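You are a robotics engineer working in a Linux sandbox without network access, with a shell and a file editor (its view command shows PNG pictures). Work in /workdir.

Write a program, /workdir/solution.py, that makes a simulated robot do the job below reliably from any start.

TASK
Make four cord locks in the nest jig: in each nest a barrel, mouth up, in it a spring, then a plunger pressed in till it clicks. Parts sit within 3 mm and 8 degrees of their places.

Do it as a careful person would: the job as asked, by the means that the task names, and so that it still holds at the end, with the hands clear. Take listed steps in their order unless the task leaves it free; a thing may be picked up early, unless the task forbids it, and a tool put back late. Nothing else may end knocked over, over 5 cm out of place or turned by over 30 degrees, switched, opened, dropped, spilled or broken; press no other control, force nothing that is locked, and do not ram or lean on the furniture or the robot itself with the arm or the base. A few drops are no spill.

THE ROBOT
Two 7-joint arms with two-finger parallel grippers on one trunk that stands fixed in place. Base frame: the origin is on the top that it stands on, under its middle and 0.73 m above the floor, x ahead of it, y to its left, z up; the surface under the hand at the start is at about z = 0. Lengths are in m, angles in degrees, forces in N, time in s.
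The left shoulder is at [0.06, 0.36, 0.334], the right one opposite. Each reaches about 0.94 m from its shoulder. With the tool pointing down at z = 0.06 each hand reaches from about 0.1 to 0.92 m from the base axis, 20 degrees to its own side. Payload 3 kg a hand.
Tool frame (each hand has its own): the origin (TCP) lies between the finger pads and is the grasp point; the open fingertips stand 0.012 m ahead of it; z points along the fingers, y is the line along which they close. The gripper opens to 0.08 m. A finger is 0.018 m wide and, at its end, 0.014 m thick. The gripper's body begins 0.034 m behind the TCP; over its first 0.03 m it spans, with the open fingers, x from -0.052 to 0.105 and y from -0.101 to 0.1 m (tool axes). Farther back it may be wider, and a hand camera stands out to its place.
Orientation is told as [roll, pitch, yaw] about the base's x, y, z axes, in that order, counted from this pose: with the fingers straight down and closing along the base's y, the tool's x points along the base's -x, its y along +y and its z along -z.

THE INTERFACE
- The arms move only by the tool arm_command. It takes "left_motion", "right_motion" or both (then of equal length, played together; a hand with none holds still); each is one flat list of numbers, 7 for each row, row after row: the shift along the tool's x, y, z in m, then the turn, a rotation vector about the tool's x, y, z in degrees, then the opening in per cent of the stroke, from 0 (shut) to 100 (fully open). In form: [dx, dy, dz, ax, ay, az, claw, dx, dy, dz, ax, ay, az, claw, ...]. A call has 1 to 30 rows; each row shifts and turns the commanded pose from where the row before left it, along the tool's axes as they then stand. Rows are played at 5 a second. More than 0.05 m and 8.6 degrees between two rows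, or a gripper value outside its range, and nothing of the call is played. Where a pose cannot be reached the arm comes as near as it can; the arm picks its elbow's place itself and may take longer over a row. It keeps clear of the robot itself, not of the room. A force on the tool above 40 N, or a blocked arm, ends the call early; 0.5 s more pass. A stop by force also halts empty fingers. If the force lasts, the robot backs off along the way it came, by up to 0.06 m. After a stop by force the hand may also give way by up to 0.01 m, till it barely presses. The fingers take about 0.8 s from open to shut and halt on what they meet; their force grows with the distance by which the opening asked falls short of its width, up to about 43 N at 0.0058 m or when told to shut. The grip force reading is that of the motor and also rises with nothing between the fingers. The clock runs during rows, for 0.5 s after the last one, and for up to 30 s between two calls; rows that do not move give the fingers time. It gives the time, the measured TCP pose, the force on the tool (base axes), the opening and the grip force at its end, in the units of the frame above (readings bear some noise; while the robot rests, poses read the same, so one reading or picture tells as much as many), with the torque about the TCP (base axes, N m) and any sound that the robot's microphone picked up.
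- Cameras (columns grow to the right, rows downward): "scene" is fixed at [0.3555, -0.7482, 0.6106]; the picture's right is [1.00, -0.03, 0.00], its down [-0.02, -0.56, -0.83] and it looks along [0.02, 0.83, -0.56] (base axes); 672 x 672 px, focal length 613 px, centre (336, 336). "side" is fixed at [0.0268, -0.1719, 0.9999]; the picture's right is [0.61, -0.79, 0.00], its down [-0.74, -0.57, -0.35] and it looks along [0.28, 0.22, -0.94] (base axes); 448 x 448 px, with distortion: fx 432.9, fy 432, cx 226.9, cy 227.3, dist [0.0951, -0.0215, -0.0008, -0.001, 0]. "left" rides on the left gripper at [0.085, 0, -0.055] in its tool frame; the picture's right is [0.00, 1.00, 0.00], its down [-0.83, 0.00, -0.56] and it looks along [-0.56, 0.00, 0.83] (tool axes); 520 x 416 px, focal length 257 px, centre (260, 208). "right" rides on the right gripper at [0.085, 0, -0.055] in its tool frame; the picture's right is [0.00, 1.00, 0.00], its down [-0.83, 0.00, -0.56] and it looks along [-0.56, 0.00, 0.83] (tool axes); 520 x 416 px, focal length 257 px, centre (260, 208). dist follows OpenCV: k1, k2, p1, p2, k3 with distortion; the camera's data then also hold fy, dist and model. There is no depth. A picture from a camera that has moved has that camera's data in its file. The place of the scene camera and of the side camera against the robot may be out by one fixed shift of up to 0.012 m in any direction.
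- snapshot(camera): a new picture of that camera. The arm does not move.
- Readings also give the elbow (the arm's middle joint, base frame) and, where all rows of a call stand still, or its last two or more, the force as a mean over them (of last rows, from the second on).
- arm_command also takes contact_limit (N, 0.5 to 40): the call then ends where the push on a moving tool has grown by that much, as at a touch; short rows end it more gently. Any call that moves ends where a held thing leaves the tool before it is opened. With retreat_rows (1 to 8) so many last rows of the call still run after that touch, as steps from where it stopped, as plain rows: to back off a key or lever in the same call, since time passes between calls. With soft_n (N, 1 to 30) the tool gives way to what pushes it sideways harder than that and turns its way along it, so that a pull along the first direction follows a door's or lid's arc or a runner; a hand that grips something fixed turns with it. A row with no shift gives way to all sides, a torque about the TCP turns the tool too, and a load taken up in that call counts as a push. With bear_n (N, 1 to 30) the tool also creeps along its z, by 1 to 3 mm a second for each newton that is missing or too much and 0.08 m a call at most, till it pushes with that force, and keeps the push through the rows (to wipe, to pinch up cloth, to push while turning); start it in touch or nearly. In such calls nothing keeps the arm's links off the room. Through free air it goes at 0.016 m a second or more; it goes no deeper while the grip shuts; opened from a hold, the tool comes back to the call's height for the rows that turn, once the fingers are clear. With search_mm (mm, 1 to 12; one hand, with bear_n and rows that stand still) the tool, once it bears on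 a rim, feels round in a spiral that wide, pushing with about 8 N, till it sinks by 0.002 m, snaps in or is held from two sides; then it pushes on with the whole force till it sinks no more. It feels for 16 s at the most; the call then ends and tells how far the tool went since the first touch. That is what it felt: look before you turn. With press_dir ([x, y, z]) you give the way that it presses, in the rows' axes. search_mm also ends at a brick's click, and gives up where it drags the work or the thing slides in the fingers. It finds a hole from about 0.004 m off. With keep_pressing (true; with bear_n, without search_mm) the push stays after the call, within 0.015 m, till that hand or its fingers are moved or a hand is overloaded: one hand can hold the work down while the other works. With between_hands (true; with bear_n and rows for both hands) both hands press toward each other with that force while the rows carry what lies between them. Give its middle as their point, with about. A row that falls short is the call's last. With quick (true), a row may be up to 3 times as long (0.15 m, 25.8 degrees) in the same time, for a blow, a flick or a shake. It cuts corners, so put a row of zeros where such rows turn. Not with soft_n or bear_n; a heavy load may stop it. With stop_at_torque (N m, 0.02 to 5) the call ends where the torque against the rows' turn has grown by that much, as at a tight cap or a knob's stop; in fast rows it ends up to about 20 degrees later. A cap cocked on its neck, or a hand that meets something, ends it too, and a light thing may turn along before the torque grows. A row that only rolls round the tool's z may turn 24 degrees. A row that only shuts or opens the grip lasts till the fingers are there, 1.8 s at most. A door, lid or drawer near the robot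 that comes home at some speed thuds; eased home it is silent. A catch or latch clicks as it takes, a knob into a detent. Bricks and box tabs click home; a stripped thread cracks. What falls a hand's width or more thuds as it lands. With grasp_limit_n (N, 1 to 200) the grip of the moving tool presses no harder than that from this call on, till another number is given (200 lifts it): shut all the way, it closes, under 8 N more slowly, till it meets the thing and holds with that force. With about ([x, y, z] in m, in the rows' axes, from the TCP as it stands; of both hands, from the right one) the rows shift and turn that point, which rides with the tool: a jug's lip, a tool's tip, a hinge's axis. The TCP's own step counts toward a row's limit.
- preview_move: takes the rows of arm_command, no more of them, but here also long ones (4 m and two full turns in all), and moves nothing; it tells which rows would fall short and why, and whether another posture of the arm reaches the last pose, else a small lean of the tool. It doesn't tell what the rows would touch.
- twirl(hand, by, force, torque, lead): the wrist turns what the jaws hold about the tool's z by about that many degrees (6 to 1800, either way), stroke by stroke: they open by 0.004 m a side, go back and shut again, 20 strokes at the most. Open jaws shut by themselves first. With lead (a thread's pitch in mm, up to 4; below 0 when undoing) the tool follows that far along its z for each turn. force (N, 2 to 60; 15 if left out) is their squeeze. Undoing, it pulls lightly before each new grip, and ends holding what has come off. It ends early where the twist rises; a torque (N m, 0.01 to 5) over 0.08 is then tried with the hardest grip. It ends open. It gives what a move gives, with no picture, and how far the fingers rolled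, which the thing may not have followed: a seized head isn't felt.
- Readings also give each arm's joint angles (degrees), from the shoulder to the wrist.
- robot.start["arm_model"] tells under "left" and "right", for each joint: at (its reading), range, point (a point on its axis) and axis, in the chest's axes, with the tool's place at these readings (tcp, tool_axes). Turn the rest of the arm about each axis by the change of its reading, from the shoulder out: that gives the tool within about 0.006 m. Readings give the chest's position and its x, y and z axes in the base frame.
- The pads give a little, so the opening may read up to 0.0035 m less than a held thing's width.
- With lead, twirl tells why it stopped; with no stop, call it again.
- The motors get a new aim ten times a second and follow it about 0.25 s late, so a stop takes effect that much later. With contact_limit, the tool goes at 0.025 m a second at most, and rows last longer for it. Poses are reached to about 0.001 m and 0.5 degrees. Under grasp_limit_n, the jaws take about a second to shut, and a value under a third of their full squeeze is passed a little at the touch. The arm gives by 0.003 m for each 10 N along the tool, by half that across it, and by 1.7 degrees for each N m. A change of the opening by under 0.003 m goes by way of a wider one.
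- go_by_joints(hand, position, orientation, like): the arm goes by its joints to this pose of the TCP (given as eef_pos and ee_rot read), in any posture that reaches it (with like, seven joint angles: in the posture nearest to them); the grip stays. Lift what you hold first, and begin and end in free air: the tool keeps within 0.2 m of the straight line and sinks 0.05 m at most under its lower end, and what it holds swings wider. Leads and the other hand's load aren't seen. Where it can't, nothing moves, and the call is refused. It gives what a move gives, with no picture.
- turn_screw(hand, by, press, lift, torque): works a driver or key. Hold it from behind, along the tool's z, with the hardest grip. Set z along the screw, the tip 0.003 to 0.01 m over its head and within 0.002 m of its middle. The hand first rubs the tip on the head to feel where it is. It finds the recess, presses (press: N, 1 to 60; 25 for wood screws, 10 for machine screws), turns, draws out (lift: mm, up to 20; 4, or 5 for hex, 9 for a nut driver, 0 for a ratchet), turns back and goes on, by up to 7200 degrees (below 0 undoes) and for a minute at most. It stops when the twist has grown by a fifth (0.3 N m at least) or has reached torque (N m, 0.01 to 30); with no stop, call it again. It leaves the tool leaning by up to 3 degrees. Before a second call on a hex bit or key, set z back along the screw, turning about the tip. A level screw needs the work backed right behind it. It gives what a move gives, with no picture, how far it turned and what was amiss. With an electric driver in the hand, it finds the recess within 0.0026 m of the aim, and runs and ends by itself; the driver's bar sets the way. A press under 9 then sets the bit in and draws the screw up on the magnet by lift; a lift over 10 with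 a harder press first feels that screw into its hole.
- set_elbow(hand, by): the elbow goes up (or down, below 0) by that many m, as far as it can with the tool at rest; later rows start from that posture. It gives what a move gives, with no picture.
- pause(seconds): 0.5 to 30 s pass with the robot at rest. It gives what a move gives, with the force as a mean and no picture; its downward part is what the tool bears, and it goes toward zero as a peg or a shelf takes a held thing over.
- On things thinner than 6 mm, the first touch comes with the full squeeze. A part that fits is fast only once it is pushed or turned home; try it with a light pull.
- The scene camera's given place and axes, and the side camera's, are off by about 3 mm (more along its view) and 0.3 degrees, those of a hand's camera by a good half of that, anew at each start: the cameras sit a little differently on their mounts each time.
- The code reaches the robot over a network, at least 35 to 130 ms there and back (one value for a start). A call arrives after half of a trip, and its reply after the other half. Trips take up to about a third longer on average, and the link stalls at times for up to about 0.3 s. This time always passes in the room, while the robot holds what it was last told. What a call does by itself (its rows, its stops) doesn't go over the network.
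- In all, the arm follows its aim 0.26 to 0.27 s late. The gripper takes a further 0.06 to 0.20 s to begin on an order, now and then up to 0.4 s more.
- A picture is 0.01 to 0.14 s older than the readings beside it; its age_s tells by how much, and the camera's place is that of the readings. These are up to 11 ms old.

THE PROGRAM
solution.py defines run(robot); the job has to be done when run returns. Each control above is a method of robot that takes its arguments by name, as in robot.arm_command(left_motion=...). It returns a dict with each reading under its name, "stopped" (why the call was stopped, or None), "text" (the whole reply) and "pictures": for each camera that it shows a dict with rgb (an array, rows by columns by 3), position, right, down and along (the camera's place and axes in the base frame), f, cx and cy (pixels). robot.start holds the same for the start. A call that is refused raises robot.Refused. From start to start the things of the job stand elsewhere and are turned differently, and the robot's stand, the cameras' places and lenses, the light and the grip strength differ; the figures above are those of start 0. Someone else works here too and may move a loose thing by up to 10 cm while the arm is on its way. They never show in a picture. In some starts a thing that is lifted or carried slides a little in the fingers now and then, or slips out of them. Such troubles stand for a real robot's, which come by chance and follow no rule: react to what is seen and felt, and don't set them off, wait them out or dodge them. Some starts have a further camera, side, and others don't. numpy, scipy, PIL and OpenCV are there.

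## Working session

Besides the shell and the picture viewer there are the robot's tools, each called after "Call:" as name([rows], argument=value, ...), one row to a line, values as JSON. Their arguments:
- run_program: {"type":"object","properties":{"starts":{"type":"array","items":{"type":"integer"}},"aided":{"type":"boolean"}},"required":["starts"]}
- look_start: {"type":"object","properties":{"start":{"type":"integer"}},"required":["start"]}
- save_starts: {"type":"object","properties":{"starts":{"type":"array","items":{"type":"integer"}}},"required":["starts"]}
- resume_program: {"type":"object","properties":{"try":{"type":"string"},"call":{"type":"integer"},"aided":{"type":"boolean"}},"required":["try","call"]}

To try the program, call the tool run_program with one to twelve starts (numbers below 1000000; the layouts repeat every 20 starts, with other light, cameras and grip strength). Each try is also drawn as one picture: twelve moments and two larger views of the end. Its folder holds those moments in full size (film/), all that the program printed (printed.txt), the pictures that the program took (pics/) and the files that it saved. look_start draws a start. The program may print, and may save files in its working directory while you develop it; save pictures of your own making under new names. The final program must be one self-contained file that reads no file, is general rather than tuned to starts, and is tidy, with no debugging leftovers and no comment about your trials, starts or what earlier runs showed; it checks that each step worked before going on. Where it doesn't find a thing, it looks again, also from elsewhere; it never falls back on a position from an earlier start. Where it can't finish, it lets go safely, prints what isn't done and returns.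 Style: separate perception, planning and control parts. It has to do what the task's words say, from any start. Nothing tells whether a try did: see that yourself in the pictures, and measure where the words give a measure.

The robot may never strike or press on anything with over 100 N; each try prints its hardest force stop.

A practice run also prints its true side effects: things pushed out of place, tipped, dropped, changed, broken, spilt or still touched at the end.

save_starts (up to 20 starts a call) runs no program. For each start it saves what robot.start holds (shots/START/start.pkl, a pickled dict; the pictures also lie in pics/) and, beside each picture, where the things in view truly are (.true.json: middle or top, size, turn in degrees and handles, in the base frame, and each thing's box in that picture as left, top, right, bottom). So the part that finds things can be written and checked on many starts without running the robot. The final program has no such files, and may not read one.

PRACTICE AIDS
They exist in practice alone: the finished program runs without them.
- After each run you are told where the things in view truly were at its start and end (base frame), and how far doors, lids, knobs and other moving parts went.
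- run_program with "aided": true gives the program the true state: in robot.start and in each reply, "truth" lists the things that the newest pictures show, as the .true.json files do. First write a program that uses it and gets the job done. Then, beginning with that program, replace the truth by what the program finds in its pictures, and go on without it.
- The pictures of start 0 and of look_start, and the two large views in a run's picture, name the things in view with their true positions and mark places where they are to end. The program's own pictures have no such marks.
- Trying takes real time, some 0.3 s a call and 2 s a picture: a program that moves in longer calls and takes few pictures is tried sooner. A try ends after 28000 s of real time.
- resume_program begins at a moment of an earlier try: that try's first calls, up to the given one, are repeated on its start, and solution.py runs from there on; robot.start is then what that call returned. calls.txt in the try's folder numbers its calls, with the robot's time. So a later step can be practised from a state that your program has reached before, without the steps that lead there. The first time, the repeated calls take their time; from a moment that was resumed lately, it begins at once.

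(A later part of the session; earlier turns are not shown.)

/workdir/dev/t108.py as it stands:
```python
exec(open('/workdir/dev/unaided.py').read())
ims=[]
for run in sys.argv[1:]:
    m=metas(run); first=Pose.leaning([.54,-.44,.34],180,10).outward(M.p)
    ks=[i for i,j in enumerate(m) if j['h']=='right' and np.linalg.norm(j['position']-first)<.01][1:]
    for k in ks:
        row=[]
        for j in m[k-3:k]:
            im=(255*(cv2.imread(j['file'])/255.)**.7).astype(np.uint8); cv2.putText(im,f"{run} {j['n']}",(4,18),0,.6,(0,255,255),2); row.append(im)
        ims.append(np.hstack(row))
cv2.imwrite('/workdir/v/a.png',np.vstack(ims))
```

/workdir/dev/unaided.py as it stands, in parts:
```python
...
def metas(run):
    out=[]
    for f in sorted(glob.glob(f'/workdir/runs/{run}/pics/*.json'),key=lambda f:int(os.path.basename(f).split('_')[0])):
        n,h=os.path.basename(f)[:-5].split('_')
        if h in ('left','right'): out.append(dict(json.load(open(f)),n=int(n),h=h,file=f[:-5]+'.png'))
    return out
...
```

Call:
run_program(starts=[612,613,614,615,616,617,618,619,51625,62634,73637,84638])

```text
start 612: the program ran to its end; ended at 553 s after 346 calls; force stops 0; side effects: none; picture: runs/038_start612/film.png
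truly, at the start (base frame, m): big ball barrel middle [0.207, -0.01, 0.012], turned -142.0 degrees; short steel spring middle [0.367, -0.096, 0.003], turned -60.0 degrees; big ball barrel middle [0.244, 0.15, 0.016], turned 173.0 degrees; short steel spring middle [0.115, -0.166, 0.003], turned -97.0 degrees; big ball barrel middle [0.428, -0.036, 0.012], turned -17.0 degrees; short steel spring middle [0.41, 0.059, 0.003], turned 50.0 degrees; big ball barrel middle [0.317, 0.319, 0.012], turned -166.0 degrees; short steel spring middle [0.432, 0.002, 0.003], turned -171.0 degrees; big plunger middle [0.225, -0.095, 0.01], turned -176.0 degrees; big plunger middle [0.376, -0.045, 0.01], turned 39.0 degrees; big plunger middle [0.061, -0.211, 0.01], turned 94.0 degrees; big plunger middle [0.491, -0.24, 0.01], turned -92.0 degrees; set of cord locks leaflet middle [0.576, 0.036, 0.133], turned -86.0 degrees; palm press leaflet middle [0.554, -0.54, 0.133], turned -90.0 degrees; spacer sleeve middle [0.375, -0.34, 0.038], turned 90.0 degrees; short steel spring coils middle [0.41, 0.059, 0.01], slid to 0.0 (shut 0.0, open 0.007)
truly, at the end (base frame, m): big ball barrel middle [0.305, -0.068, 0.02], turned -155.0 degrees; short steel spring middle [0.306, 0.023, 0.014], turned -103.0 degrees; big ball barrel middle [0.305, 0.068, 0.02], turned -91.0 degrees; big ball barrel middle [0.306, -0.022, 0.02], turned 26.0 degrees; short steel spring middle [0.306, 0.068, 0.014], turned 18.0 degrees; big ball barrel middle [0.305, 0.023, 0.02], turned -166.0 degrees; big plunger middle [0.306, -0.022, 0.033], turned -161.0 degrees; big plunger middle [0.305, -0.068, 0.033], turned 10.0 degrees; big plunger middle [0.305, 0.068, 0.033], turned 119.0 degrees; big plunger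 middle [0.305, 0.023, 0.033], turned 43.0 degrees; palm press leaflet middle [0.554, -0.54, 0.133], turned -90.0 degrees; spacer sleeve middle [0.375, -0.4, 0.038], turned 90.0 degrees; spacer sleeve middle [0.375, -0.34, 0.038], turned 90.0 degrees; steel ram middle [0.38, -0.755, 0.057], turned 90.0 degrees; black thumb nut middle [0.315, -0.395, 0.008], turned 90.0 degrees; funnel and spout holder middle [0.335, 0.69, 0.009], turned -90.0 degrees
truly, parts that move: short steel spring coils slides from 0 (shut) to 7 (open) mm: 0 at the start, 0 to 0.5 on the way, 0.3 at the end
All four cord locks are made.

start 613: the program ran to its end; ended at 562 s after 352 calls; force stops 0; side effects: none; picture: runs/038_start613/film.png
truly, at the start (base frame, m): big ball barrel middle [0.234, 0.299, 0.012], turned -120.0 degrees; short steel spring middle [0.054, -0.122, 0.003], turned 125.0 degrees; big ball barrel middle [0.217, 0.115, 0.012], turned -93.0 degrees; short steel spring middle [0.375, -0.032, 0.003], turned 120.0 degrees; big ball barrel middle [0.177, 0.267, 0.012], turned -22.0 degrees; short steel spring middle [0.437, -0.07, 0.003], turned 69.0 degrees; big ball barrel middle [0.217, -0.003, 0.012], turned 167.0 degrees; short steel spring middle [0.123, -0.123, 0.003], turned -135.0 degrees; big plunger middle [0.327, -0.327, 0.01], turned 32.0 degrees; big plunger middle [0.172, 0.027, 0.01], turned 121.0 degrees; big plunger middle [0.387, -0.28, 0.01], turned -161.0 degrees; big plunger middle [0.391, 0.076, 0.01], turned 3.0 degrees; set of cord locks leaflet middle [0.579, 0.062, 0.133], turned -88.0 degrees; short steel spring coils middle [0.437, -0.07, 0.01], slid to 0.0 (shut 0.0, open 0.007); red barrel tray middle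 [0.315, 0.195, 0.006], turned -90.0 degrees; short steel spring coils middle [0.375, -0.032, 0.01], slid to 0.0 (shut 0.0, open 0.007)
truly, at the end (base frame, m): big ball barrel middle [0.305, -0.022, 0.02], turned -93.0 degrees; short steel spring middle [0.304, 0.067, 0.014], turned 81.0 degrees; big ball barrel middle [0.304, 0.023, 0.02], turned -122.0 degrees; big ball barrel middle [0.305, 0.068, 0.02], turned 78.0 degrees; big ball barrel middle [0.304, -0.068, 0.02], turned 164.0 degrees; short steel spring middle [0.305, 0.023, 0.014], turned -180.0 degrees; big plunger middle [0.305, 0.068, 0.033], turned 136.0 degrees; big plunger middle [0.305, -0.022, 0.033], turned 151.0 degrees; big plunger middle [0.304, 0.023, 0.033], turned -27.0 degrees; big plunger middle [0.304, -0.068, 0.033], turned -27.0 degrees; palm press leaflet middle [0.554, -0.54, 0.133], turned -90.0 degrees; spacer sleeve middle [0.375, -0.4, 0.038], turned 90.0 degrees; spacer sleeve middle [0.375, -0.34, 0.038], turned 90.0 degrees; steel ram middle [0.38, -0.755, 0.057], turned 90.0 degrees; black thumb nut middle [0.315, -0.395, 0.008], turned 90.0 degrees; green press bridge middle [0.315, -0.68, 0.012], turned 0.0 degrees
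truly, parts that move: short steel spring coils slides from 0 (shut) to 7 (open) mm: 0 at the start, 0 to 0.5 on the way, 0.3 at the end
All four cord locks are made.

start 614: the program ran to its end; ended at 1008 s after 620 calls; force stops 0; side effects: none; picture: runs/038_start614/film.png
truly, at the start (base frame, m): big ball barrel middle [0.37, 0.024, 0.012], turned 57.0 degrees; big ball barrel middle [0.279, 0.134, 0.016], turned -56.0 degrees; big ball barrel middle [0.193, -0.122, 0.012], turned 18.0 degrees; big ball barrel middle [0.342, -0.073, 0.012], turned 140.0 degrees; big plunger middle [0.274, -0.343, 0.01], turned -64.0 degrees; big plunger middle [0.365, -0.152, 0.01], turned -64.0 degrees; big plunger middle [0.06, -0.072, 0.01], turned -10.0 degrees; big plunger middle [0.416, -0.231, 0.01], turned -166.0 degrees; set of cord locks leaflet middle [0.517, -0.1, 0.133], turned -86.0 degrees; spacer sleeve middle [0.325, -0.39, 0.038], turned 90.0 degrees; spring and plunger holder middle [0.28, -0.245, 0.006], turned -90.0 degrees; spacer sleeve middle [0.325, -0.45, 0.038], turned 90.0 degrees; palm press leaflet middle [0.504, -0.59, 0.133], turned -90.0 degrees; red barrel tray middle [0.272, 0.171, 0.006], turned -120.0 degrees; black thumb nut middle [0.265, -0.445, 0.008], turned 90.0 degrees; black thumb nut middle [0.22, -0.39, 0.008], turned 90.0 degrees
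truly, at the end (base frame, m): big ball barrel middle [0.255, -0.027, 0.02], turned 115.0 degrees; big ball barrel middle [0.255, 0.018, 0.02], turned -39.0 degrees; big ball barrel middle [0.254, -0.072, 0.02], turned 78.0 degrees; big ball barrel middle [0.255, -0.117, 0.02], turned 167.0 degrees; big plunger middle [0.255, -0.027, 0.033], turned -79.0 degrees; big plunger middle [0.254, -0.072, 0.033], turned -166.0 degrees; big plunger middle [0.255, 0.018, 0.033], turned 66.0 degrees; big plunger middle [0.255, -0.117, 0.033], turned 76.0 degrees; palm press leaflet middle [0.504, -0.59, 0.133], turned -90.0 degrees; spacer sleeve middle [0.325, -0.45, 0.038], turned 90.0 degrees; spacer sleeve middle [0.325, -0.39, 0.038], turned 90.0 degrees; black thumb nut middle [0.265, -0.445, 0.008], turned 90.0 degrees; funnel and spout holder middle [0.285, 0.64, 0.009], turned -90.0 degrees; brass nest die middle [0.205, -0.455, 0.01], turned 90.0 degrees; steel ram middle [0.33, -0.805, 0.057], turned 90.0 degrees; black thumb nut middle [0.22, -0.39, 0.008], turned 90.0 degrees
truly, parts that move: short steel spring coils slides from 0 (shut) to 7 (open) mm: 0 at the start, 0 to 0.5 on the way, 0.3 at the end
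Setback: the fingers did not close on the barrel.
Setback: the plunger slipped out of the fingers.
All four cord locks are made.

start 615: the program ran to its end; ended at 629 s after 406 calls; force stops 0; side effects: none; picture: runs/038_start615/film.png
truly, at the start (base frame, m): big ball barrel middle [0.419, 0.253, 0.012], turned 26.0 degrees; short steel spring middle [0.4, 0.072, 0.003], turned -111.0 degrees; big ball barrel middle [0.16, -0.162, 0.012], turned 137.0 degrees; short steel spring middle [0.231, 0.033, 0.003], turned 83.0 degrees; short steel spring middle [0.187, -0.094, 0.003], turned 154.0 degrees; big ball barrel middle [0.373, 0.005, 0.012], turned 40.0 degrees; big plunger middle [0.383, -0.067, 0.01], turned -28.0 degrees; big plunger middle [0.197, -0.239, 0.01], turned 133.0 degrees; big plunger middle [0.288, -0.281, 0.01], turned -107.0 degrees; big plunger middle [0.137, -0.026, 0.01], turned 155.0 degrees; set of cord locks leaflet middle [0.557, -0.031, 0.133], turned -86.0 degrees; spacer sleeve middle [0.375, -0.34, 0.038], turned 90.0 degrees; short steel spring coils middle [0.4, 0.072, 0.01], slid to 0.0 (shut 0.0, open 0.007); red barrel tray middle [0.315, 0.195, 0.006], turned -90.0 degrees; short steel spring coils middle [0.358, -0.266, 0.01], slid to 0.0 (shut 0.0, open 0.007); spacer sleeve middle [0.375, -0.4, 0.038], turned 90.0 degrees
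truly, at the end (base frame, m): big ball barrel middle [0.305, -0.022, 0.02], turned -44.0 degrees; big ball barrel middle [0.306, 0.022, 0.02], turned 158.0 degrees; big ball barrel middle [0.305, 0.068, 0.02], turned 43.0 degrees; big ball barrel middle [0.305, -0.067, 0.02], turned 39.0 degrees; big plunger middle [0.305, -0.067, 0.033], turned 17.0 degrees; big plunger middle [0.305, 0.068, 0.033], turned -2.0 degrees; big plunger middle [0.306, 0.022, 0.033], turned -17.0 degrees; big plunger middle [0.305, -0.022, 0.033], turned 95.0 degrees; palm press leaflet middle [0.554, -0.54, 0.133], turned -90.0 degrees; spacer sleeve middle [0.375, -0.4, 0.038], turned 90.0 degrees; spacer sleeve middle [0.375, -0.34, 0.038], turned 90.0 degrees; steel ram middle [0.38, -0.755, 0.057], turned 90.0 degrees; black thumb nut middle [0.315, -0.395, 0.008], turned 90.0 degrees; funnel and spout holder middle [0.335, 0.69, 0.009], turned -90.0 degrees; green press bridge middle [0.315, -0.68, 0.012], turned 0.0 degrees; brass nest die middle [0.255, -0.405, 0.01], turned 90.0 degrees
truly, parts that move: short steel spring coils slides from 0 (shut) to 7 (open) mm: 0 at the start, 0 to 0.5 on the way, 0.3 at the end
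Setback: the fingers did not close on the plunger.
All four cord locks are made.

start 616: the program ran to its end; ended at 1126 s after 642 calls; force stops 0; side effects: none; picture: runs/038_start616/film.png
truly, at the start (base frame, m): big ball barrel middle [0.383, -0.074, 0.012], turned -133.0 degrees; big ball barrel middle [0.182, -0.207, 0.012], turned -172.0 degrees; short steel spring middle [0.483, -0.336, 0.003], turned -176.0 degrees; big ball barrel middle [0.347, 0.084, 0.016], turned 149.0 degrees; short steel spring middle [0.47, -0.398, 0.003], turned -52.0 degrees; big ball barrel middle [0.249, -0.179, 0.012], turned -48.0 degrees; big plunger middle [0.391, -0.201, 0.01], turned -11.0 degrees; big plunger middle [0.262, -0.058, 0.01], turned -107.0 degrees; big plunger middle [0.395, -0.12, 0.01], turned -69.0 degrees; big plunger middle [0.201, -0.067, 0.01], turned 97.0 degrees; set of cord locks leaflet middle [0.544, -0.1, 0.133], turned -90.0 degrees; palm press leaflet middle [0.554, -0.64, 0.133], turned -90.0 degrees; spacer sleeve middle [0.375, -0.5, 0.038], turned 90.0 degrees; spacer sleeve middle [0.375, -0.44, 0.038], turned 90.0 degrees; black thumb nut middle [0.315, -0.495, 0.008], turned 90.0 degrees; short steel spring coils middle [0.47, -0.398, 0.01], slid to 0.0 (shut 0.0, open 0.007)
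truly, at the end (base frame, m): big ball barrel middle [0.305, -0.168, 0.02], turned 126.0 degrees; big ball barrel middle [0.305, -0.078, 0.02], turned -174.0 degrees; short steel spring middle [0.304, -0.033, 0.014], turned -108.0 degrees; big ball barrel middle [0.305, -0.032, 0.02], turned 174.0 degrees; short steel spring middle [0.304, -0.122, 0.014], turned -93.0 degrees; big ball barrel middle [0.305, -0.122, 0.02], turned -2.0 degrees; big plunger middle [0.305, -0.032, 0.033], turned 48.0 degrees; big plunger middle [0.305, -0.078, 0.033], turned -61.0 degrees; big plunger middle [0.305, -0.168, 0.033], turned -100.0 degrees; big plunger middle [0.305, -0.122, 0.033], turned 112.0 degrees; spacer sleeve middle [0.375, -0.5, 0.038], turned 90.0 degrees; palm press leaflet middle [0.554, -0.64, 0.133], turned -90.0 degrees; spacer sleeve middle [0.375, -0.44, 0.038], turned 90.0 degrees; yellow inlet funnel middle [0.335, 0.66, 0.031], turned 90.0 degrees; black thumb nut middle [0.315, -0.495, 0.008], turned 90.0 degrees; funnel and spout holder middle [0.335, 0.59, 0.009], turned -90.0 degrees
truly, parts that move: short steel spring coils slides from 0 (shut) to 7 (open) mm: 0 at the start, 0 to 0.5 on the way, 0.3 at the end
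Setback: the hand touched something on its way.
Setback: no way was found to take the spring.
Setback: no way was found to take the spring.
Setback: the spring has slid in the fingers.
All four cord locks are made.

start 617: the program ran to its end; ended at 770 s after 479 calls; force stops 0; side effects: none; picture: runs/038_start617/film.png
truly, at the start (base frame, m): big ball barrel middle [0.353, 0.224, 0.012], turned 160.0 degrees; short steel spring middle [0.15, -0.177, 0.003], turned -136.0 degrees; big ball barrel middle [0.074, -0.068, 0.012], turned 19.0 degrees; short steel spring middle [0.335, -0.426, 0.003], turned -27.0 degrees; big ball barrel middle [0.141, -0.101, 0.012], turned 46.0 degrees; short steel spring middle [0.352, -0.212, 0.003], turned 4.0 degrees; big ball barrel middle [0.205, -0.114, 0.012], turned 38.0 degrees; big plunger middle [0.24, 0.013, 0.01], turned -47.0 degrees; big plunger middle [0.492, -0.323, 0.01], turned -125.0 degrees; big plunger middle [0.309, -0.031, 0.019], turned -60.0 degrees; big plunger middle [0.383, -0.393, 0.01], turned 108.0 degrees; set of cord locks leaflet middle [0.557, -0.067, 0.133], turned -97.0 degrees; spacer sleeve middle [0.375, -0.5, 0.038], turned 90.0 degrees; palm press leaflet middle [0.554, -0.64, 0.133], turned -90.0 degrees; spacer sleeve middle [0.375, -0.44, 0.038], turned 90.0 degrees; black thumb nut middle [0.315, -0.495, 0.008], turned 90.0 degrees
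truly, at the end (base frame, m): big ball barrel middle [0.304, -0.033, 0.02], turned 166.0 degrees; big ball barrel middle [0.305, -0.078, 0.02], turned 64.0 degrees; big ball barrel middle [0.306, -0.122, 0.02], turned 119.0 degrees; big ball barrel middle [0.305, -0.168, 0.02], turned 64.0 degrees; big plunger middle [0.305, -0.168, 0.033], turned -47.0 degrees; big plunger middle [0.304, -0.033, 0.033], turned 60.0 degrees; big plunger middle [0.306, -0.122, 0.033], turned -44.0 degrees; big plunger middle [0.305, -0.078, 0.033], turned 78.0 degrees; spacer sleeve middle [0.375, -0.5, 0.038], turned 90.0 degrees; palm press leaflet middle [0.554, -0.64, 0.133], turned -90.0 degrees; spacer sleeve middle [0.375, -0.44, 0.038], turned 90.0 degrees; black thumb nut middle [0.315, -0.495, 0.008], turned 90.0 degrees; funnel and spout holder middle [0.335, 0.59, 0.009], turned -90.0 degrees; brass nest die middle [0.255, -0.505, 0.01], turned 90.0 degrees; black thumb nut middle [0.27, -0.44, 0.008], turned 90.0 degrees; white drum cover middle [0.22, 0.605, 0.012], turned -90.0 degrees
truly, parts that move: short steel spring coils slides from 0 (shut) to 7 (open) mm: 0 at the start, 0 to 0.5 on the way, 0.3 at the end
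Setback: the barrel slipped out of the fingers.
All four cord locks are made.

start 618: the program ran to its end; ended at 581 s after 377 calls; force stops 0; side effects: none; picture: runs/038_start618/film.png
truly, at the start (base frame, m): big ball barrel middle [0.153, -0.018, 0.012], turned -4.0 degrees; big ball barrel middle [0.085, -0.006, 0.012], turned 57.0 degrees; big ball barrel middle [0.399, -0.011, 0.012], turned 124.0 degrees; big ball barrel middle [0.206, -0.062, 0.012], turned -142.0 degrees; big plunger middle [0.223, -0.089, 0.009], turned 167.0 degrees; big plunger middle [0.417, -0.175, 0.01], turned 74.0 degrees; big plunger middle [0.384, -0.069, 0.01], turned -151.0 degrees; big plunger middle [0.204, -0.347, 0.01], turned 141.0 degrees; set of cord locks leaflet middle [0.581, -0.101, 0.133], turned -97.0 degrees; spacer sleeve middle [0.375, -0.45, 0.038], turned 90.0 degrees; spacer sleeve middle [0.375, -0.39, 0.038], turned 90.0 degrees; palm press leaflet middle [0.554, -0.59, 0.133], turned -90.0 degrees; black thumb nut middle [0.315, -0.445, 0.008], turned 90.0 degrees; black thumb nut middle [0.27, -0.39, 0.008], turned 90.0 degrees; brass nest die middle [0.255, -0.455, 0.01], turned 90.0 degrees; spring and plunger holder middle [0.33, -0.245, 0.006], turned -90.0 degrees
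truly, at the end (base frame, m): big ball barrel middle [0.305, -0.027, 0.02], turned 27.0 degrees; big ball barrel middle [0.306, 0.018, 0.02], turned 102.0 degrees; short steel spring middle [0.306, 0.017, 0.014], turned -114.0 degrees; big ball barrel middle [0.305, -0.117, 0.02], turned 108.0 degrees; big ball barrel middle [0.305, -0.073, 0.02], turned -157.0 degrees; big plunger middle [0.305, -0.027, 0.033], turned 166.0 degrees; big plunger middle [0.305, -0.073, 0.033], turned 119.0 degrees; big plunger middle [0.305, -0.117, 0.033], turned 179.0 degrees; big plunger middle [0.306, 0.018, 0.033], turned 156.0 degrees; palm press leaflet middle [0.554, -0.59, 0.133], turned -90.0 degrees; spacer sleeve middle [0.375, -0.45, 0.038], turned 90.0 degrees; spacer sleeve middle [0.375, -0.39, 0.038], turned 90.0 degrees; black thumb nut middle [0.315, -0.445, 0.008], turned 90.0 degrees; funnel and spout holder middle [0.335, 0.64, 0.009], turned -90.0 degrees; yellow inlet funnel middle [0.335, 0.71, 0.031], turned 90.0 degrees; brass nest die middle [0.255, -0.455, 0.01], turned 90.0 degrees
truly, parts that move: short steel spring coils slides from 0 (shut) to 7 (open) mm: 0 at the start, 0 to 0.5 on the way, 0.3 at the end
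All four cord locks are made.

start 619: the program ran to its end; ended at 478 s after 335 calls; force stops 0; side effects: none; picture: runs/038_start619/film.png
truly, at the start (base frame, m): big ball barrel middle [0.205, -0.027, 0.012], turned -136.0 degrees; big ball barrel middle [0.164, -0.108, 0.012], turned 49.0 degrees; big ball barrel middle [0.155, 0.004, 0.012], turned 5.0 degrees; big ball barrel middle [0.164, 0.105, 0.012], turned -162.0 degrees; big plunger middle [0.084, -0.215, 0.01], turned -73.0 degrees; big plunger middle [0.245, -0.079, 0.01], turned 46.0 degrees; big plunger middle [0.37, -0.085, 0.01], turned 137.0 degrees; big plunger middle [0.321, -0.314, 0.01], turned 35.0 degrees; palm press leaflet middle [0.554, -0.54, 0.133], turned -90.0 degrees; set of cord locks leaflet middle [0.579, -0.039, 0.133], turned -78.0 degrees; spacer sleeve middle [0.375, -0.4, 0.038], turned 90.0 degrees; spacer sleeve middle [0.375, -0.34, 0.038], turned 90.0 degrees; short steel spring coils middle [0.405, 0.12, 0.01], slid to 0.0 (shut 0.0, open 0.007); black thumb nut middle [0.315, -0.395, 0.008], turned 90.0 degrees; black thumb nut middle [0.27, -0.34, 0.008], turned 90.0 degrees; brass nest die middle [0.255, -0.405, 0.01], turned 90.0 degrees
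truly, at the end (base frame, m): big ball barrel middle [0.305, 0.023, 0.02], turned 179.0 degrees; short steel spring middle [0.306, 0.023, 0.014], turned 22.0 degrees; big ball barrel middle [0.305, -0.022, 0.02], turned 9.0 degrees; big ball barrel middle [0.306, 0.067, 0.02], turned 49.0 degrees; short steel spring middle [0.306, 0.068, 0.014], turned 6.0 degrees; big ball barrel middle [0.305, -0.067, 0.02], turned -144.0 degrees; big plunger middle [0.306, 0.067, 0.033], turned 48.0 degrees; big plunger middle [0.305, -0.067, 0.033], turned 75.0 degrees; big plunger middle [0.305, -0.022, 0.033], turned 93.0 degrees; big plunger middle [0.305, 0.023, 0.033], turned 5.0 degrees; palm press leaflet middle [0.554, -0.54, 0.133], turned -90.0 degrees; spacer sleeve middle [0.375, -0.4, 0.038], turned 90.0 degrees; spacer sleeve middle [0.375, -0.34, 0.038], turned 90.0 degrees; steel ram middle [0.38, -0.755, 0.057], turned 90.0 degrees; black thumb nut middle [0.315, -0.395, 0.008], turned 90.0 degrees; green press bridge middle [0.315, -0.68, 0.012], turned 0.0 degrees
truly, parts that move: short steel spring coils slides from 0 (shut) to 7 (open) mm: 0 at the start, 0 to 0.5 on the way, 0.3 at the end
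All four cord locks are made.

start 51625: the program ran to its end; ended at 581 s after 392 calls; force stops 0; side effects: none; picture: runs/038_start51625/film.png
truly, at the start (base frame, m): big ball barrel middle [0.152, -0.024, 0.012], turned 50.0 degrees; big ball barrel middle [0.195, 0.097, 0.012], turned 114.0 degrees; short steel spring middle [0.169, 0.032, 0.003], turned 59.0 degrees; big ball barrel middle [0.34, 0.342, 0.012], turned 49.0 degrees; short steel spring middle [0.397, 0.065, 0.003], turned -176.0 degrees; big ball barrel middle [0.365, 0.025, 0.012], turned -179.0 degrees; big plunger middle [0.376, 0.116, 0.01], turned -1.0 degrees; big plunger middle [0.206, 0.036, 0.01], turned 118.0 degrees; big plunger middle [0.349, 0.068, 0.01], turned 45.0 degrees; big plunger middle [0.229, 0.103, 0.01], turned 97.0 degrees; set of cord locks leaflet middle [0.593, 0.063, 0.133], turned -80.0 degrees; red barrel tray middle [0.315, 0.245, 0.006], turned -90.0 degrees; short steel spring coils middle [0.397, 0.065, 0.01], slid to 0.0 (shut 0.0, open 0.007); short steel spring coils middle [0.374, -0.079, 0.01], slid to 0.0 (shut 0.0, open 0.007); spacer sleeve middle [0.375, -0.29, 0.038], turned 90.0 degrees; palm press leaflet middle [0.554, -0.49, 0.133], turned -90.0 degrees
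truly, at the end (base frame, m): big ball barrel middle [0.306, 0.073, 0.02], turned 5.0 degrees; big ball barrel middle [0.305, 0.027, 0.02], turned 51.0 degrees; big ball barrel middle [0.305, 0.118, 0.02], turned -45.0 degrees; big ball barrel middle [0.305, -0.018, 0.02], turned -164.0 degrees; big plunger middle [0.305, -0.018, 0.033], turned -61.0 degrees; big plunger middle [0.305, 0.027, 0.033], turned 163.0 degrees; big plunger middle [0.305, 0.118, 0.033], turned -15.0 degrees; big plunger middle [0.306, 0.073, 0.033], turned 118.0 degrees; palm press leaflet middle [0.554, -0.49, 0.133], turned -90.0 degrees; steel ram middle [0.38, -0.705, 0.057], turned 90.0 degrees; spacer sleeve middle [0.375, -0.35, 0.038], turned 90.0 degrees; green press bridge middle [0.315, -0.63, 0.012], turned 0.0 degrees; ram holder middle [0.38, -0.705, 0.019], turned -90.0 degrees; spacer sleeve middle [0.375, -0.29, 0.038], turned 90.0 degrees; black thumb nut middle [0.315, -0.345, 0.008], turned 90.0 degrees; funnel and spout holder middle [0.335, 0.74, 0.009], turned -90.0 degrees
truly, parts that move: short steel spring coils slides from 0 (shut) to 7 (open) mm: 0 at the start, 0 to 0.5 on the way, 0.3 at the end
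All four cord locks are made.

start 62634: the program ran to its end; ended at 669 s after 414 calls; force stops 0; side effects: none; picture: runs/038_start62634/film.png
truly, at the start (base frame, m): big ball barrel middle [0.37, 0.024, 0.012], turned 57.0 degrees; short steel spring middle [0.146, -0.242, 0.003], turned 157.0 degrees; big ball barrel middle [0.279, 0.134, 0.016], turned -56.0 degrees; short steel spring middle [0.087, 0.05, 0.003], turned 69.0 degrees; big ball barrel middle [0.193, -0.122, 0.012], turned 18.0 degrees; short steel spring middle [0.185, 0.01, 0.003], turned 58.0 degrees; big ball barrel middle [0.342, -0.073, 0.012], turned 140.0 degrees; short steel spring middle [0.322, 0.066, 0.003], turned -26.0 degrees; big plunger middle [0.274, -0.343, 0.01], turned -64.0 degrees; big plunger middle [0.365, -0.152, 0.01], turned -64.0 degrees; big plunger middle [0.06, -0.072, 0.01], turned -10.0 degrees; big plunger middle [0.416, -0.231, 0.01], turned -166.0 degrees; set of cord locks leaflet middle [0.517, -0.1, 0.133], turned -86.0 degrees; short steel spring coils middle [0.322, 0.066, 0.01], slid to 0.0 (shut 0.0, open 0.007); spacer sleeve middle [0.325, -0.39, 0.038], turned 90.0 degrees; red barrel tray middle [0.272, 0.171, 0.006], turned -120.0 degrees
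truly, at the end (base frame, m): big ball barrel middle [0.254, 0.018, 0.02], turned 117.0 degrees; big ball barrel middle [0.254, -0.027, 0.02], turned -41.0 degrees; short steel spring middle [0.254, -0.026, 0.014], turned 70.0 degrees; big ball barrel middle [0.255, -0.073, 0.02], turned 65.0 degrees; big ball barrel middle [0.254, -0.118, 0.02], turned 167.0 degrees; short steel spring middle [0.254, 0.018, 0.014], turned 1.0 degrees; big plunger middle [0.254, -0.027, 0.033], turned -80.0 degrees; big plunger middle [0.255, -0.073, 0.033], turned -125.0 degrees; big plunger middle [0.254, 0.018, 0.033], turned 65.0 degrees; big plunger middle [0.254, -0.118, 0.033], turned -152.0 degrees; palm press leaflet middle [0.504, -0.59, 0.133], turned -90.0 degrees; spacer sleeve middle [0.325, -0.45, 0.038], turned 90.0 degrees; spacer sleeve middle [0.325, -0.39, 0.038], turned 90.0 degrees; black thumb nut middle [0.265, -0.445, 0.008], turned 90.0 degrees; funnel and spout holder middle [0.285, 0.64, 0.009], turned -90.0 degrees; yellow inlet funnel middle [0.285, 0.71, 0.031], turned 90.0 degrees
truly, parts that move: short steel spring coils slides from 0 (shut) to 7 (open) mm: 0 at the start, 0 to 0.5 on the way, 0.3 at the end
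All four cord locks are made.

start 73637: the program ran to its end; ended at 782 s after 466 calls; force stops 0; side effects: none; picture: runs/038_start73637/film.png
truly, at the start (base frame, m): big ball barrel middle [0.354, 0.224, 0.012], turned 160.0 degrees; big ball barrel middle [0.074, -0.068, 0.012], turned 19.0 degrees; short steel spring middle [0.335, -0.426, 0.003], turned -27.0 degrees; big ball barrel middle [0.141, -0.101, 0.012], turned 46.0 degrees; big ball barrel middle [0.205, -0.114, 0.012], turned 38.0 degrees; big plunger middle [0.24, 0.013, 0.01], turned -47.0 degrees; big plunger middle [0.492, -0.323, 0.01], turned -125.0 degrees; big plunger middle [0.309, -0.031, 0.019], turned -60.0 degrees; big plunger middle [0.383, -0.393, 0.01], turned 108.0 degrees; set of cord locks leaflet middle [0.557, -0.067, 0.133], turned -97.0 degrees; palm press leaflet middle [0.554, -0.64, 0.133], turned -90.0 degrees; spacer sleeve middle [0.375, -0.5, 0.038], turned 90.0 degrees; spacer sleeve middle [0.375, -0.44, 0.038], turned 90.0 degrees; black thumb nut middle [0.315, -0.495, 0.008], turned 90.0 degrees; short steel spring coils middle [0.335, -0.426, 0.01], slid to 0.0 (shut 0.0, open 0.007); brass nest die middle [0.255, -0.505, 0.01], turned 90.0 degrees
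truly, at the end (base frame, m): big ball barrel middle [0.305, -0.077, 0.02], turned 86.0 degrees; big ball barrel middle [0.305, -0.032, 0.02], turned 65.0 degrees; big ball barrel middle [0.305, -0.122, 0.02], turned 100.0 degrees; big ball barrel middle [0.305, -0.167, 0.02], turned 38.0 degrees; big plunger middle [0.305, -0.122, 0.033], turned -46.0 degrees; big plunger middle [0.305, -0.167, 0.033], turned -160.0 degrees; big plunger middle [0.305, -0.077, 0.033], turned 78.0 degrees; spacer sleeve middle [0.375, -0.5, 0.038], turned 90.0 degrees; palm press leaflet middle [0.554, -0.64, 0.133], turned -90.0 degrees; spacer sleeve middle [0.375, -0.44, 0.038], turned 90.0 degrees; yellow inlet funnel middle [0.335, 0.66, 0.031], turned 90.0 degrees; black thumb nut middle [0.315, -0.495, 0.008], turned 90.0 degrees; funnel and spout holder middle [0.335, 0.59, 0.009], turned -90.0 degrees; brass nest die middle [0.255, -0.505, 0.01], turned 90.0 degrees; black thumb nut middle [0.27, -0.44, 0.008], turned 90.0 degrees; spring and plunger holder middle [0.33, -0.295, 0.006], turned -90.0 degrees
truly, parts that move: short steel spring coils slides from 0 (shut) to 7 (open) mm: 0 at the start, 0 to 0.5 on the way, 0 at the end
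Setback: the plunger slipped out of the fingers.
All four cord locks are made.

start 84638: the program ran to its end; ended at 607 s after 388 calls; force stops 0; side effects: none; picture: runs/038_start84638/film.png
truly, at the start (base frame, m): big ball barrel middle [0.153, -0.018, 0.012], turned -4.0 degrees; short steel spring middle [0.234, -0.009, 0.003], turned 112.0 degrees; big ball barrel middle [0.085, -0.006, 0.012], turned 57.0 degrees; short steel spring middle [0.206, -0.296, 0.003], turned -127.0 degrees; big ball barrel middle [0.399, -0.011, 0.012], turned 124.0 degrees; short steel spring middle [0.441, 0.101, 0.003], turned -102.0 degrees; big ball barrel middle [0.206, -0.062, 0.012], turned -142.0 degrees; short steel spring middle [0.433, -0.375, 0.003], turned -14.0 degrees; big plunger middle [0.223, -0.089, 0.009], turned 167.0 degrees; big plunger middle [0.417, -0.175, 0.01], turned 74.0 degrees; big plunger middle [0.384, -0.069, 0.01], turned -151.0 degrees; big plunger middle [0.204, -0.347, 0.01], turned 141.0 degrees; set of cord locks leaflet middle [0.581, -0.101, 0.133], turned -97.0 degrees; spacer sleeve middle [0.375, -0.45, 0.038], turned 90.0 degrees; spacer sleeve middle [0.375, -0.39, 0.038], turned 90.0 degrees; black thumb nut middle [0.315, -0.445, 0.008], turned 90.0 degrees
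truly, at the end (base frame, m): big ball barrel middle [0.306, -0.027, 0.02], turned 44.0 degrees; big ball barrel middle [0.305, 0.018, 0.02], turned 102.0 degrees; big ball barrel middle [0.306, -0.117, 0.02], turned 108.0 degrees; short steel spring middle [0.306, -0.027, 0.014], turned -132.0 degrees; big ball barrel middle [0.305, -0.072, 0.02], turned -142.0 degrees; big plunger middle [0.305, -0.072, 0.033], turned 165.0 degrees; big plunger middle [0.306, -0.027, 0.033], turned 119.0 degrees; big plunger middle [0.306, -0.117, 0.033], turned 179.0 degrees; big plunger middle [0.305, 0.018, 0.033], turned 155.0 degrees; palm press leaflet middle [0.554, -0.59, 0.133], turned -90.0 degrees; spacer sleeve middle [0.375, -0.45, 0.038], turned 90.0 degrees; spacer sleeve middle [0.375, -0.39, 0.038], turned 90.0 degrees; black thumb nut middle [0.315, -0.445, 0.008], turned 90.0 degrees; brass nest die middle [0.255, -0.455, 0.01], turned 90.0 degrees; black thumb nut middle [0.27, -0.39, 0.008], turned 90.0 degrees; steel ram middle [0.38, -0.805, 0.057], turned 90.0 degrees
truly, parts that move: short steel spring coils slides from 0 (shut) to 7 (open) mm: 0 at the start, 0 to 0.5 on the way, 0.3 at the end
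All four cord locks are made.
```

```bash
cd /workdir; cat > dev/t109.py <<'E'
exec(open('/workdir/dev/unaided.py').read())
run=sys.argv[1]; m=metas(run); sel=eval(sys.argv[2])
ims=[]
for j in sel:
    im=(255*(cv2.imread(j['file'])/255.)**.7).astype(np.uint8); cv2.putText(im,f"{j['n']} {j['h']}",(4,18),0,.6,(0,255,255),2); ims.append(im)
while len(ims)%3: ims.append(ims[0]*0)
cv2.imwrite('/workdir/v/'+(sys.argv[3] if len(sys.argv)>3 else 'a')+'.png',np.vstack([np.hstack(ims[i:i+3]) for i in range(0,len(ims),3)]))
E
python dev/t109.py 038_start73637 'm[-6:]'; awk '{printf "%s", ($4=="arm_command"?"a":$4=="go_by_joints"?"g":$4=="snapshot"?"S":"?")} END{print ""}' runs/038_start73637/calls.txt | fold -w 100
```

```text
aagaagagSgSgSgSgSgSgSgSgSgagSgSgSgSgSgSgSgSgSgggSgSgSgSgggSgSgSgSgSgSgSgSaggggSaaaaggagSgSgSgSgSgSgS
gSgSgagSgSgSgSgSgSgSgSgSgggSgSgSgSgggSgSgSgSgSgSaggggSaaaaggaaaaggSgSagSaaaagSaaaaSaaaSgSgSagSaaaagS
aaSaaaSgSgSagSaaaagSaaSaaaSggggSggSaggSaaagSaaSaaaSgSggSaggSaaaaggSaSaaaSgSgSgSgSggSaggSaaaaggSaSaaa
SgggSgSagSaaagSaaaSaaaSgSgSgSgSgSaggggSaaaagSaaaSaaaSggSgSagSaaaagggSaaaaSaaaaSgSgSagSaaaagSaaSaaaaS
gggSggSagSaaaggSaaSaaaSggSgggSagggSaaaaggggSaSaaaaSgSgSgSgSgSgSgg
```

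View /workdir/v/a.png

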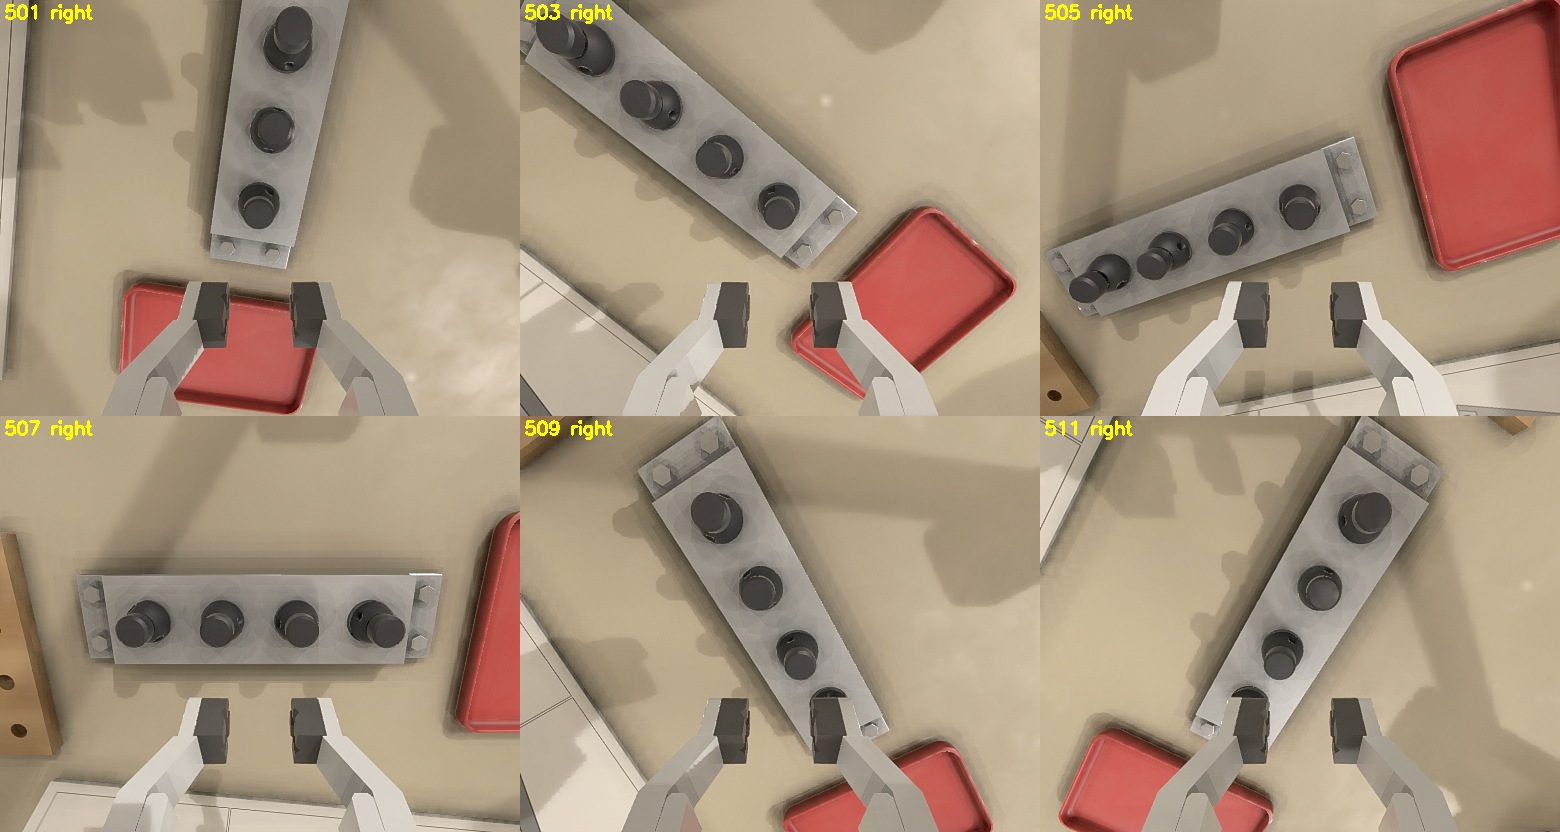

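View /workdir/runs/038_start73637/film.png

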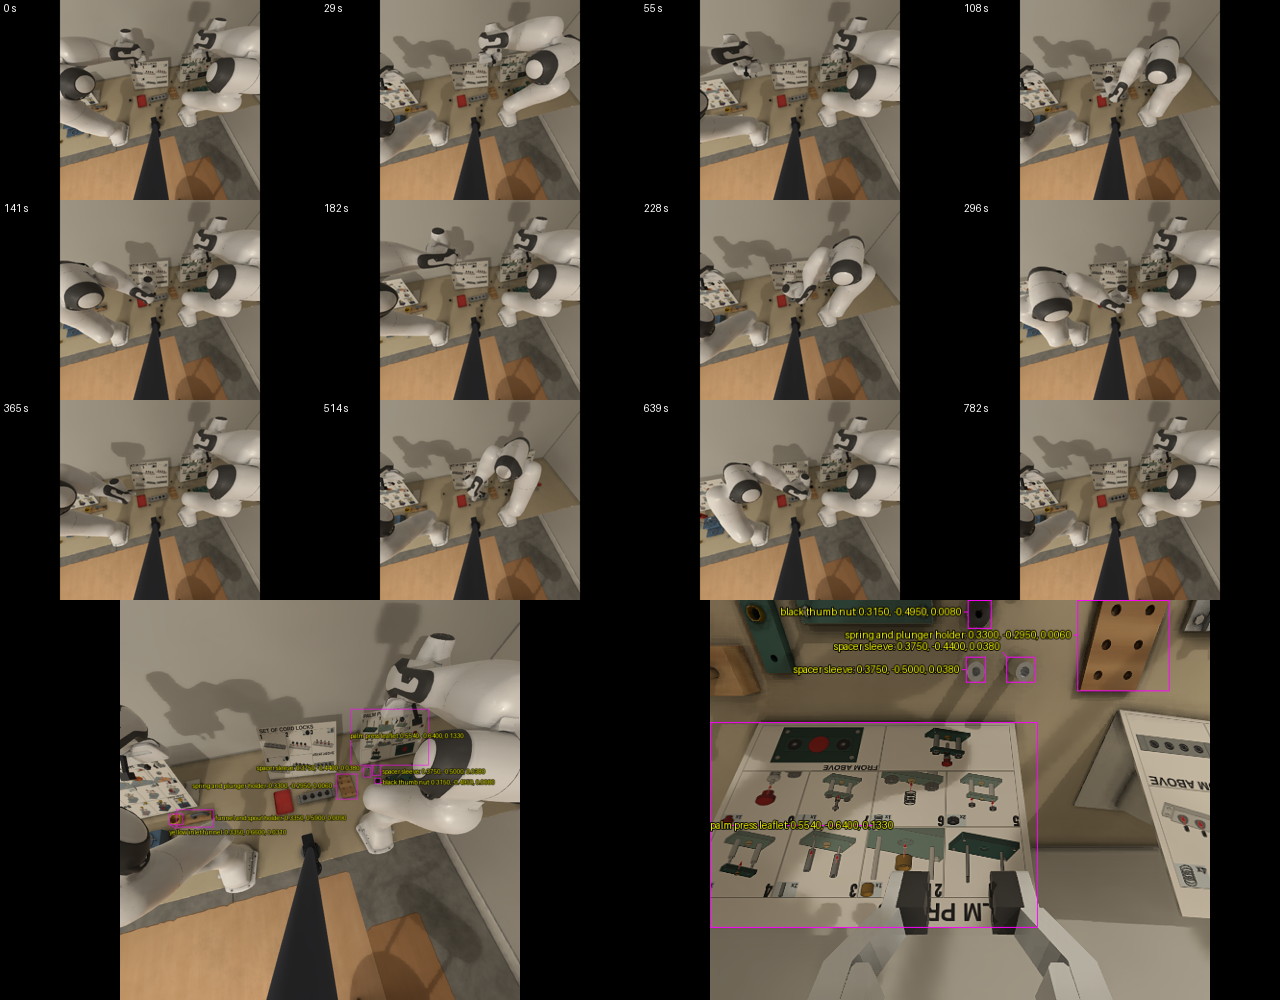

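```bash
cd /workdir && ls dev | grep -v '^t[0-9]'; awk '{printf "%s", ($4=="arm_command"?"a":$4=="go_by_joints"?"g":$4=="snapshot"?"S":"?")} END{print ""}' runs/038_start616/calls.txt | fold -w 100; python dev/t108.py 038_start616
```

```text
base.py
ctx.sh
data.py
ed.py
exp.py
exp2.py
exp3.py
exp4.py
exp9.py
hm.py
lint.py
mess.py
mk.py
mk2.py
mkid.py
mknest.py
mksp.py
mkw.py
mont.py
peek.py
pull.py
show.py
spy.py
story.sh
sum.sh
unaided.py
aagaagagSgSgSgSgSgSgSgSgSgagSgSgSgSgSgSgSgSgSgggSgSgSgSgggSgSgSgSgSgSagSaaaagSaSaaaSgSgSagSaaaagSaSa
aaSgSgSgSgSgSagSaaaagSaaSaaaSgSgSagSaaaagSaaSaaaSgSgSagSaaaagSaaaaaSaaaSgSgggSagggSaaaaagggSaaaaaSaa
aSgSgSagSaaagSaaaSaaaSggSggggSagSaagggggagSgSgSgSgSgSgSgSgSgagSgSgSgSgSgSgSgSgSgggSgSgSgSgggSgSgSgSg
SgggSggSgSgagSgSgSgSgSgSgSgSgSgagSgSgSgSgSgSgSgSgSgggSgSgSgSggggSgSgSgSgSggSggagSgSgSgSgSgSgSgSgSgag
SgSgSgSgSgSgSgSgSgggSgSgSgSgggSgSgSgSgggSggSgggggSgggSggSgggSgSgSgSggggSgSgSgSgSgSggSggggSgSggSgSagS
aaaagSaaaSaaaaSgSggSagSaaaaagSaaaSaaaaSgSgSagSaaaagSaaaaaSaaaaSgggSgggSaggSaaaaggSaSagaaaaagSggSagSa
aagSaaSaaaSgSgSagSaaagSaaaaaSaaaaSgSgSgSgg
```

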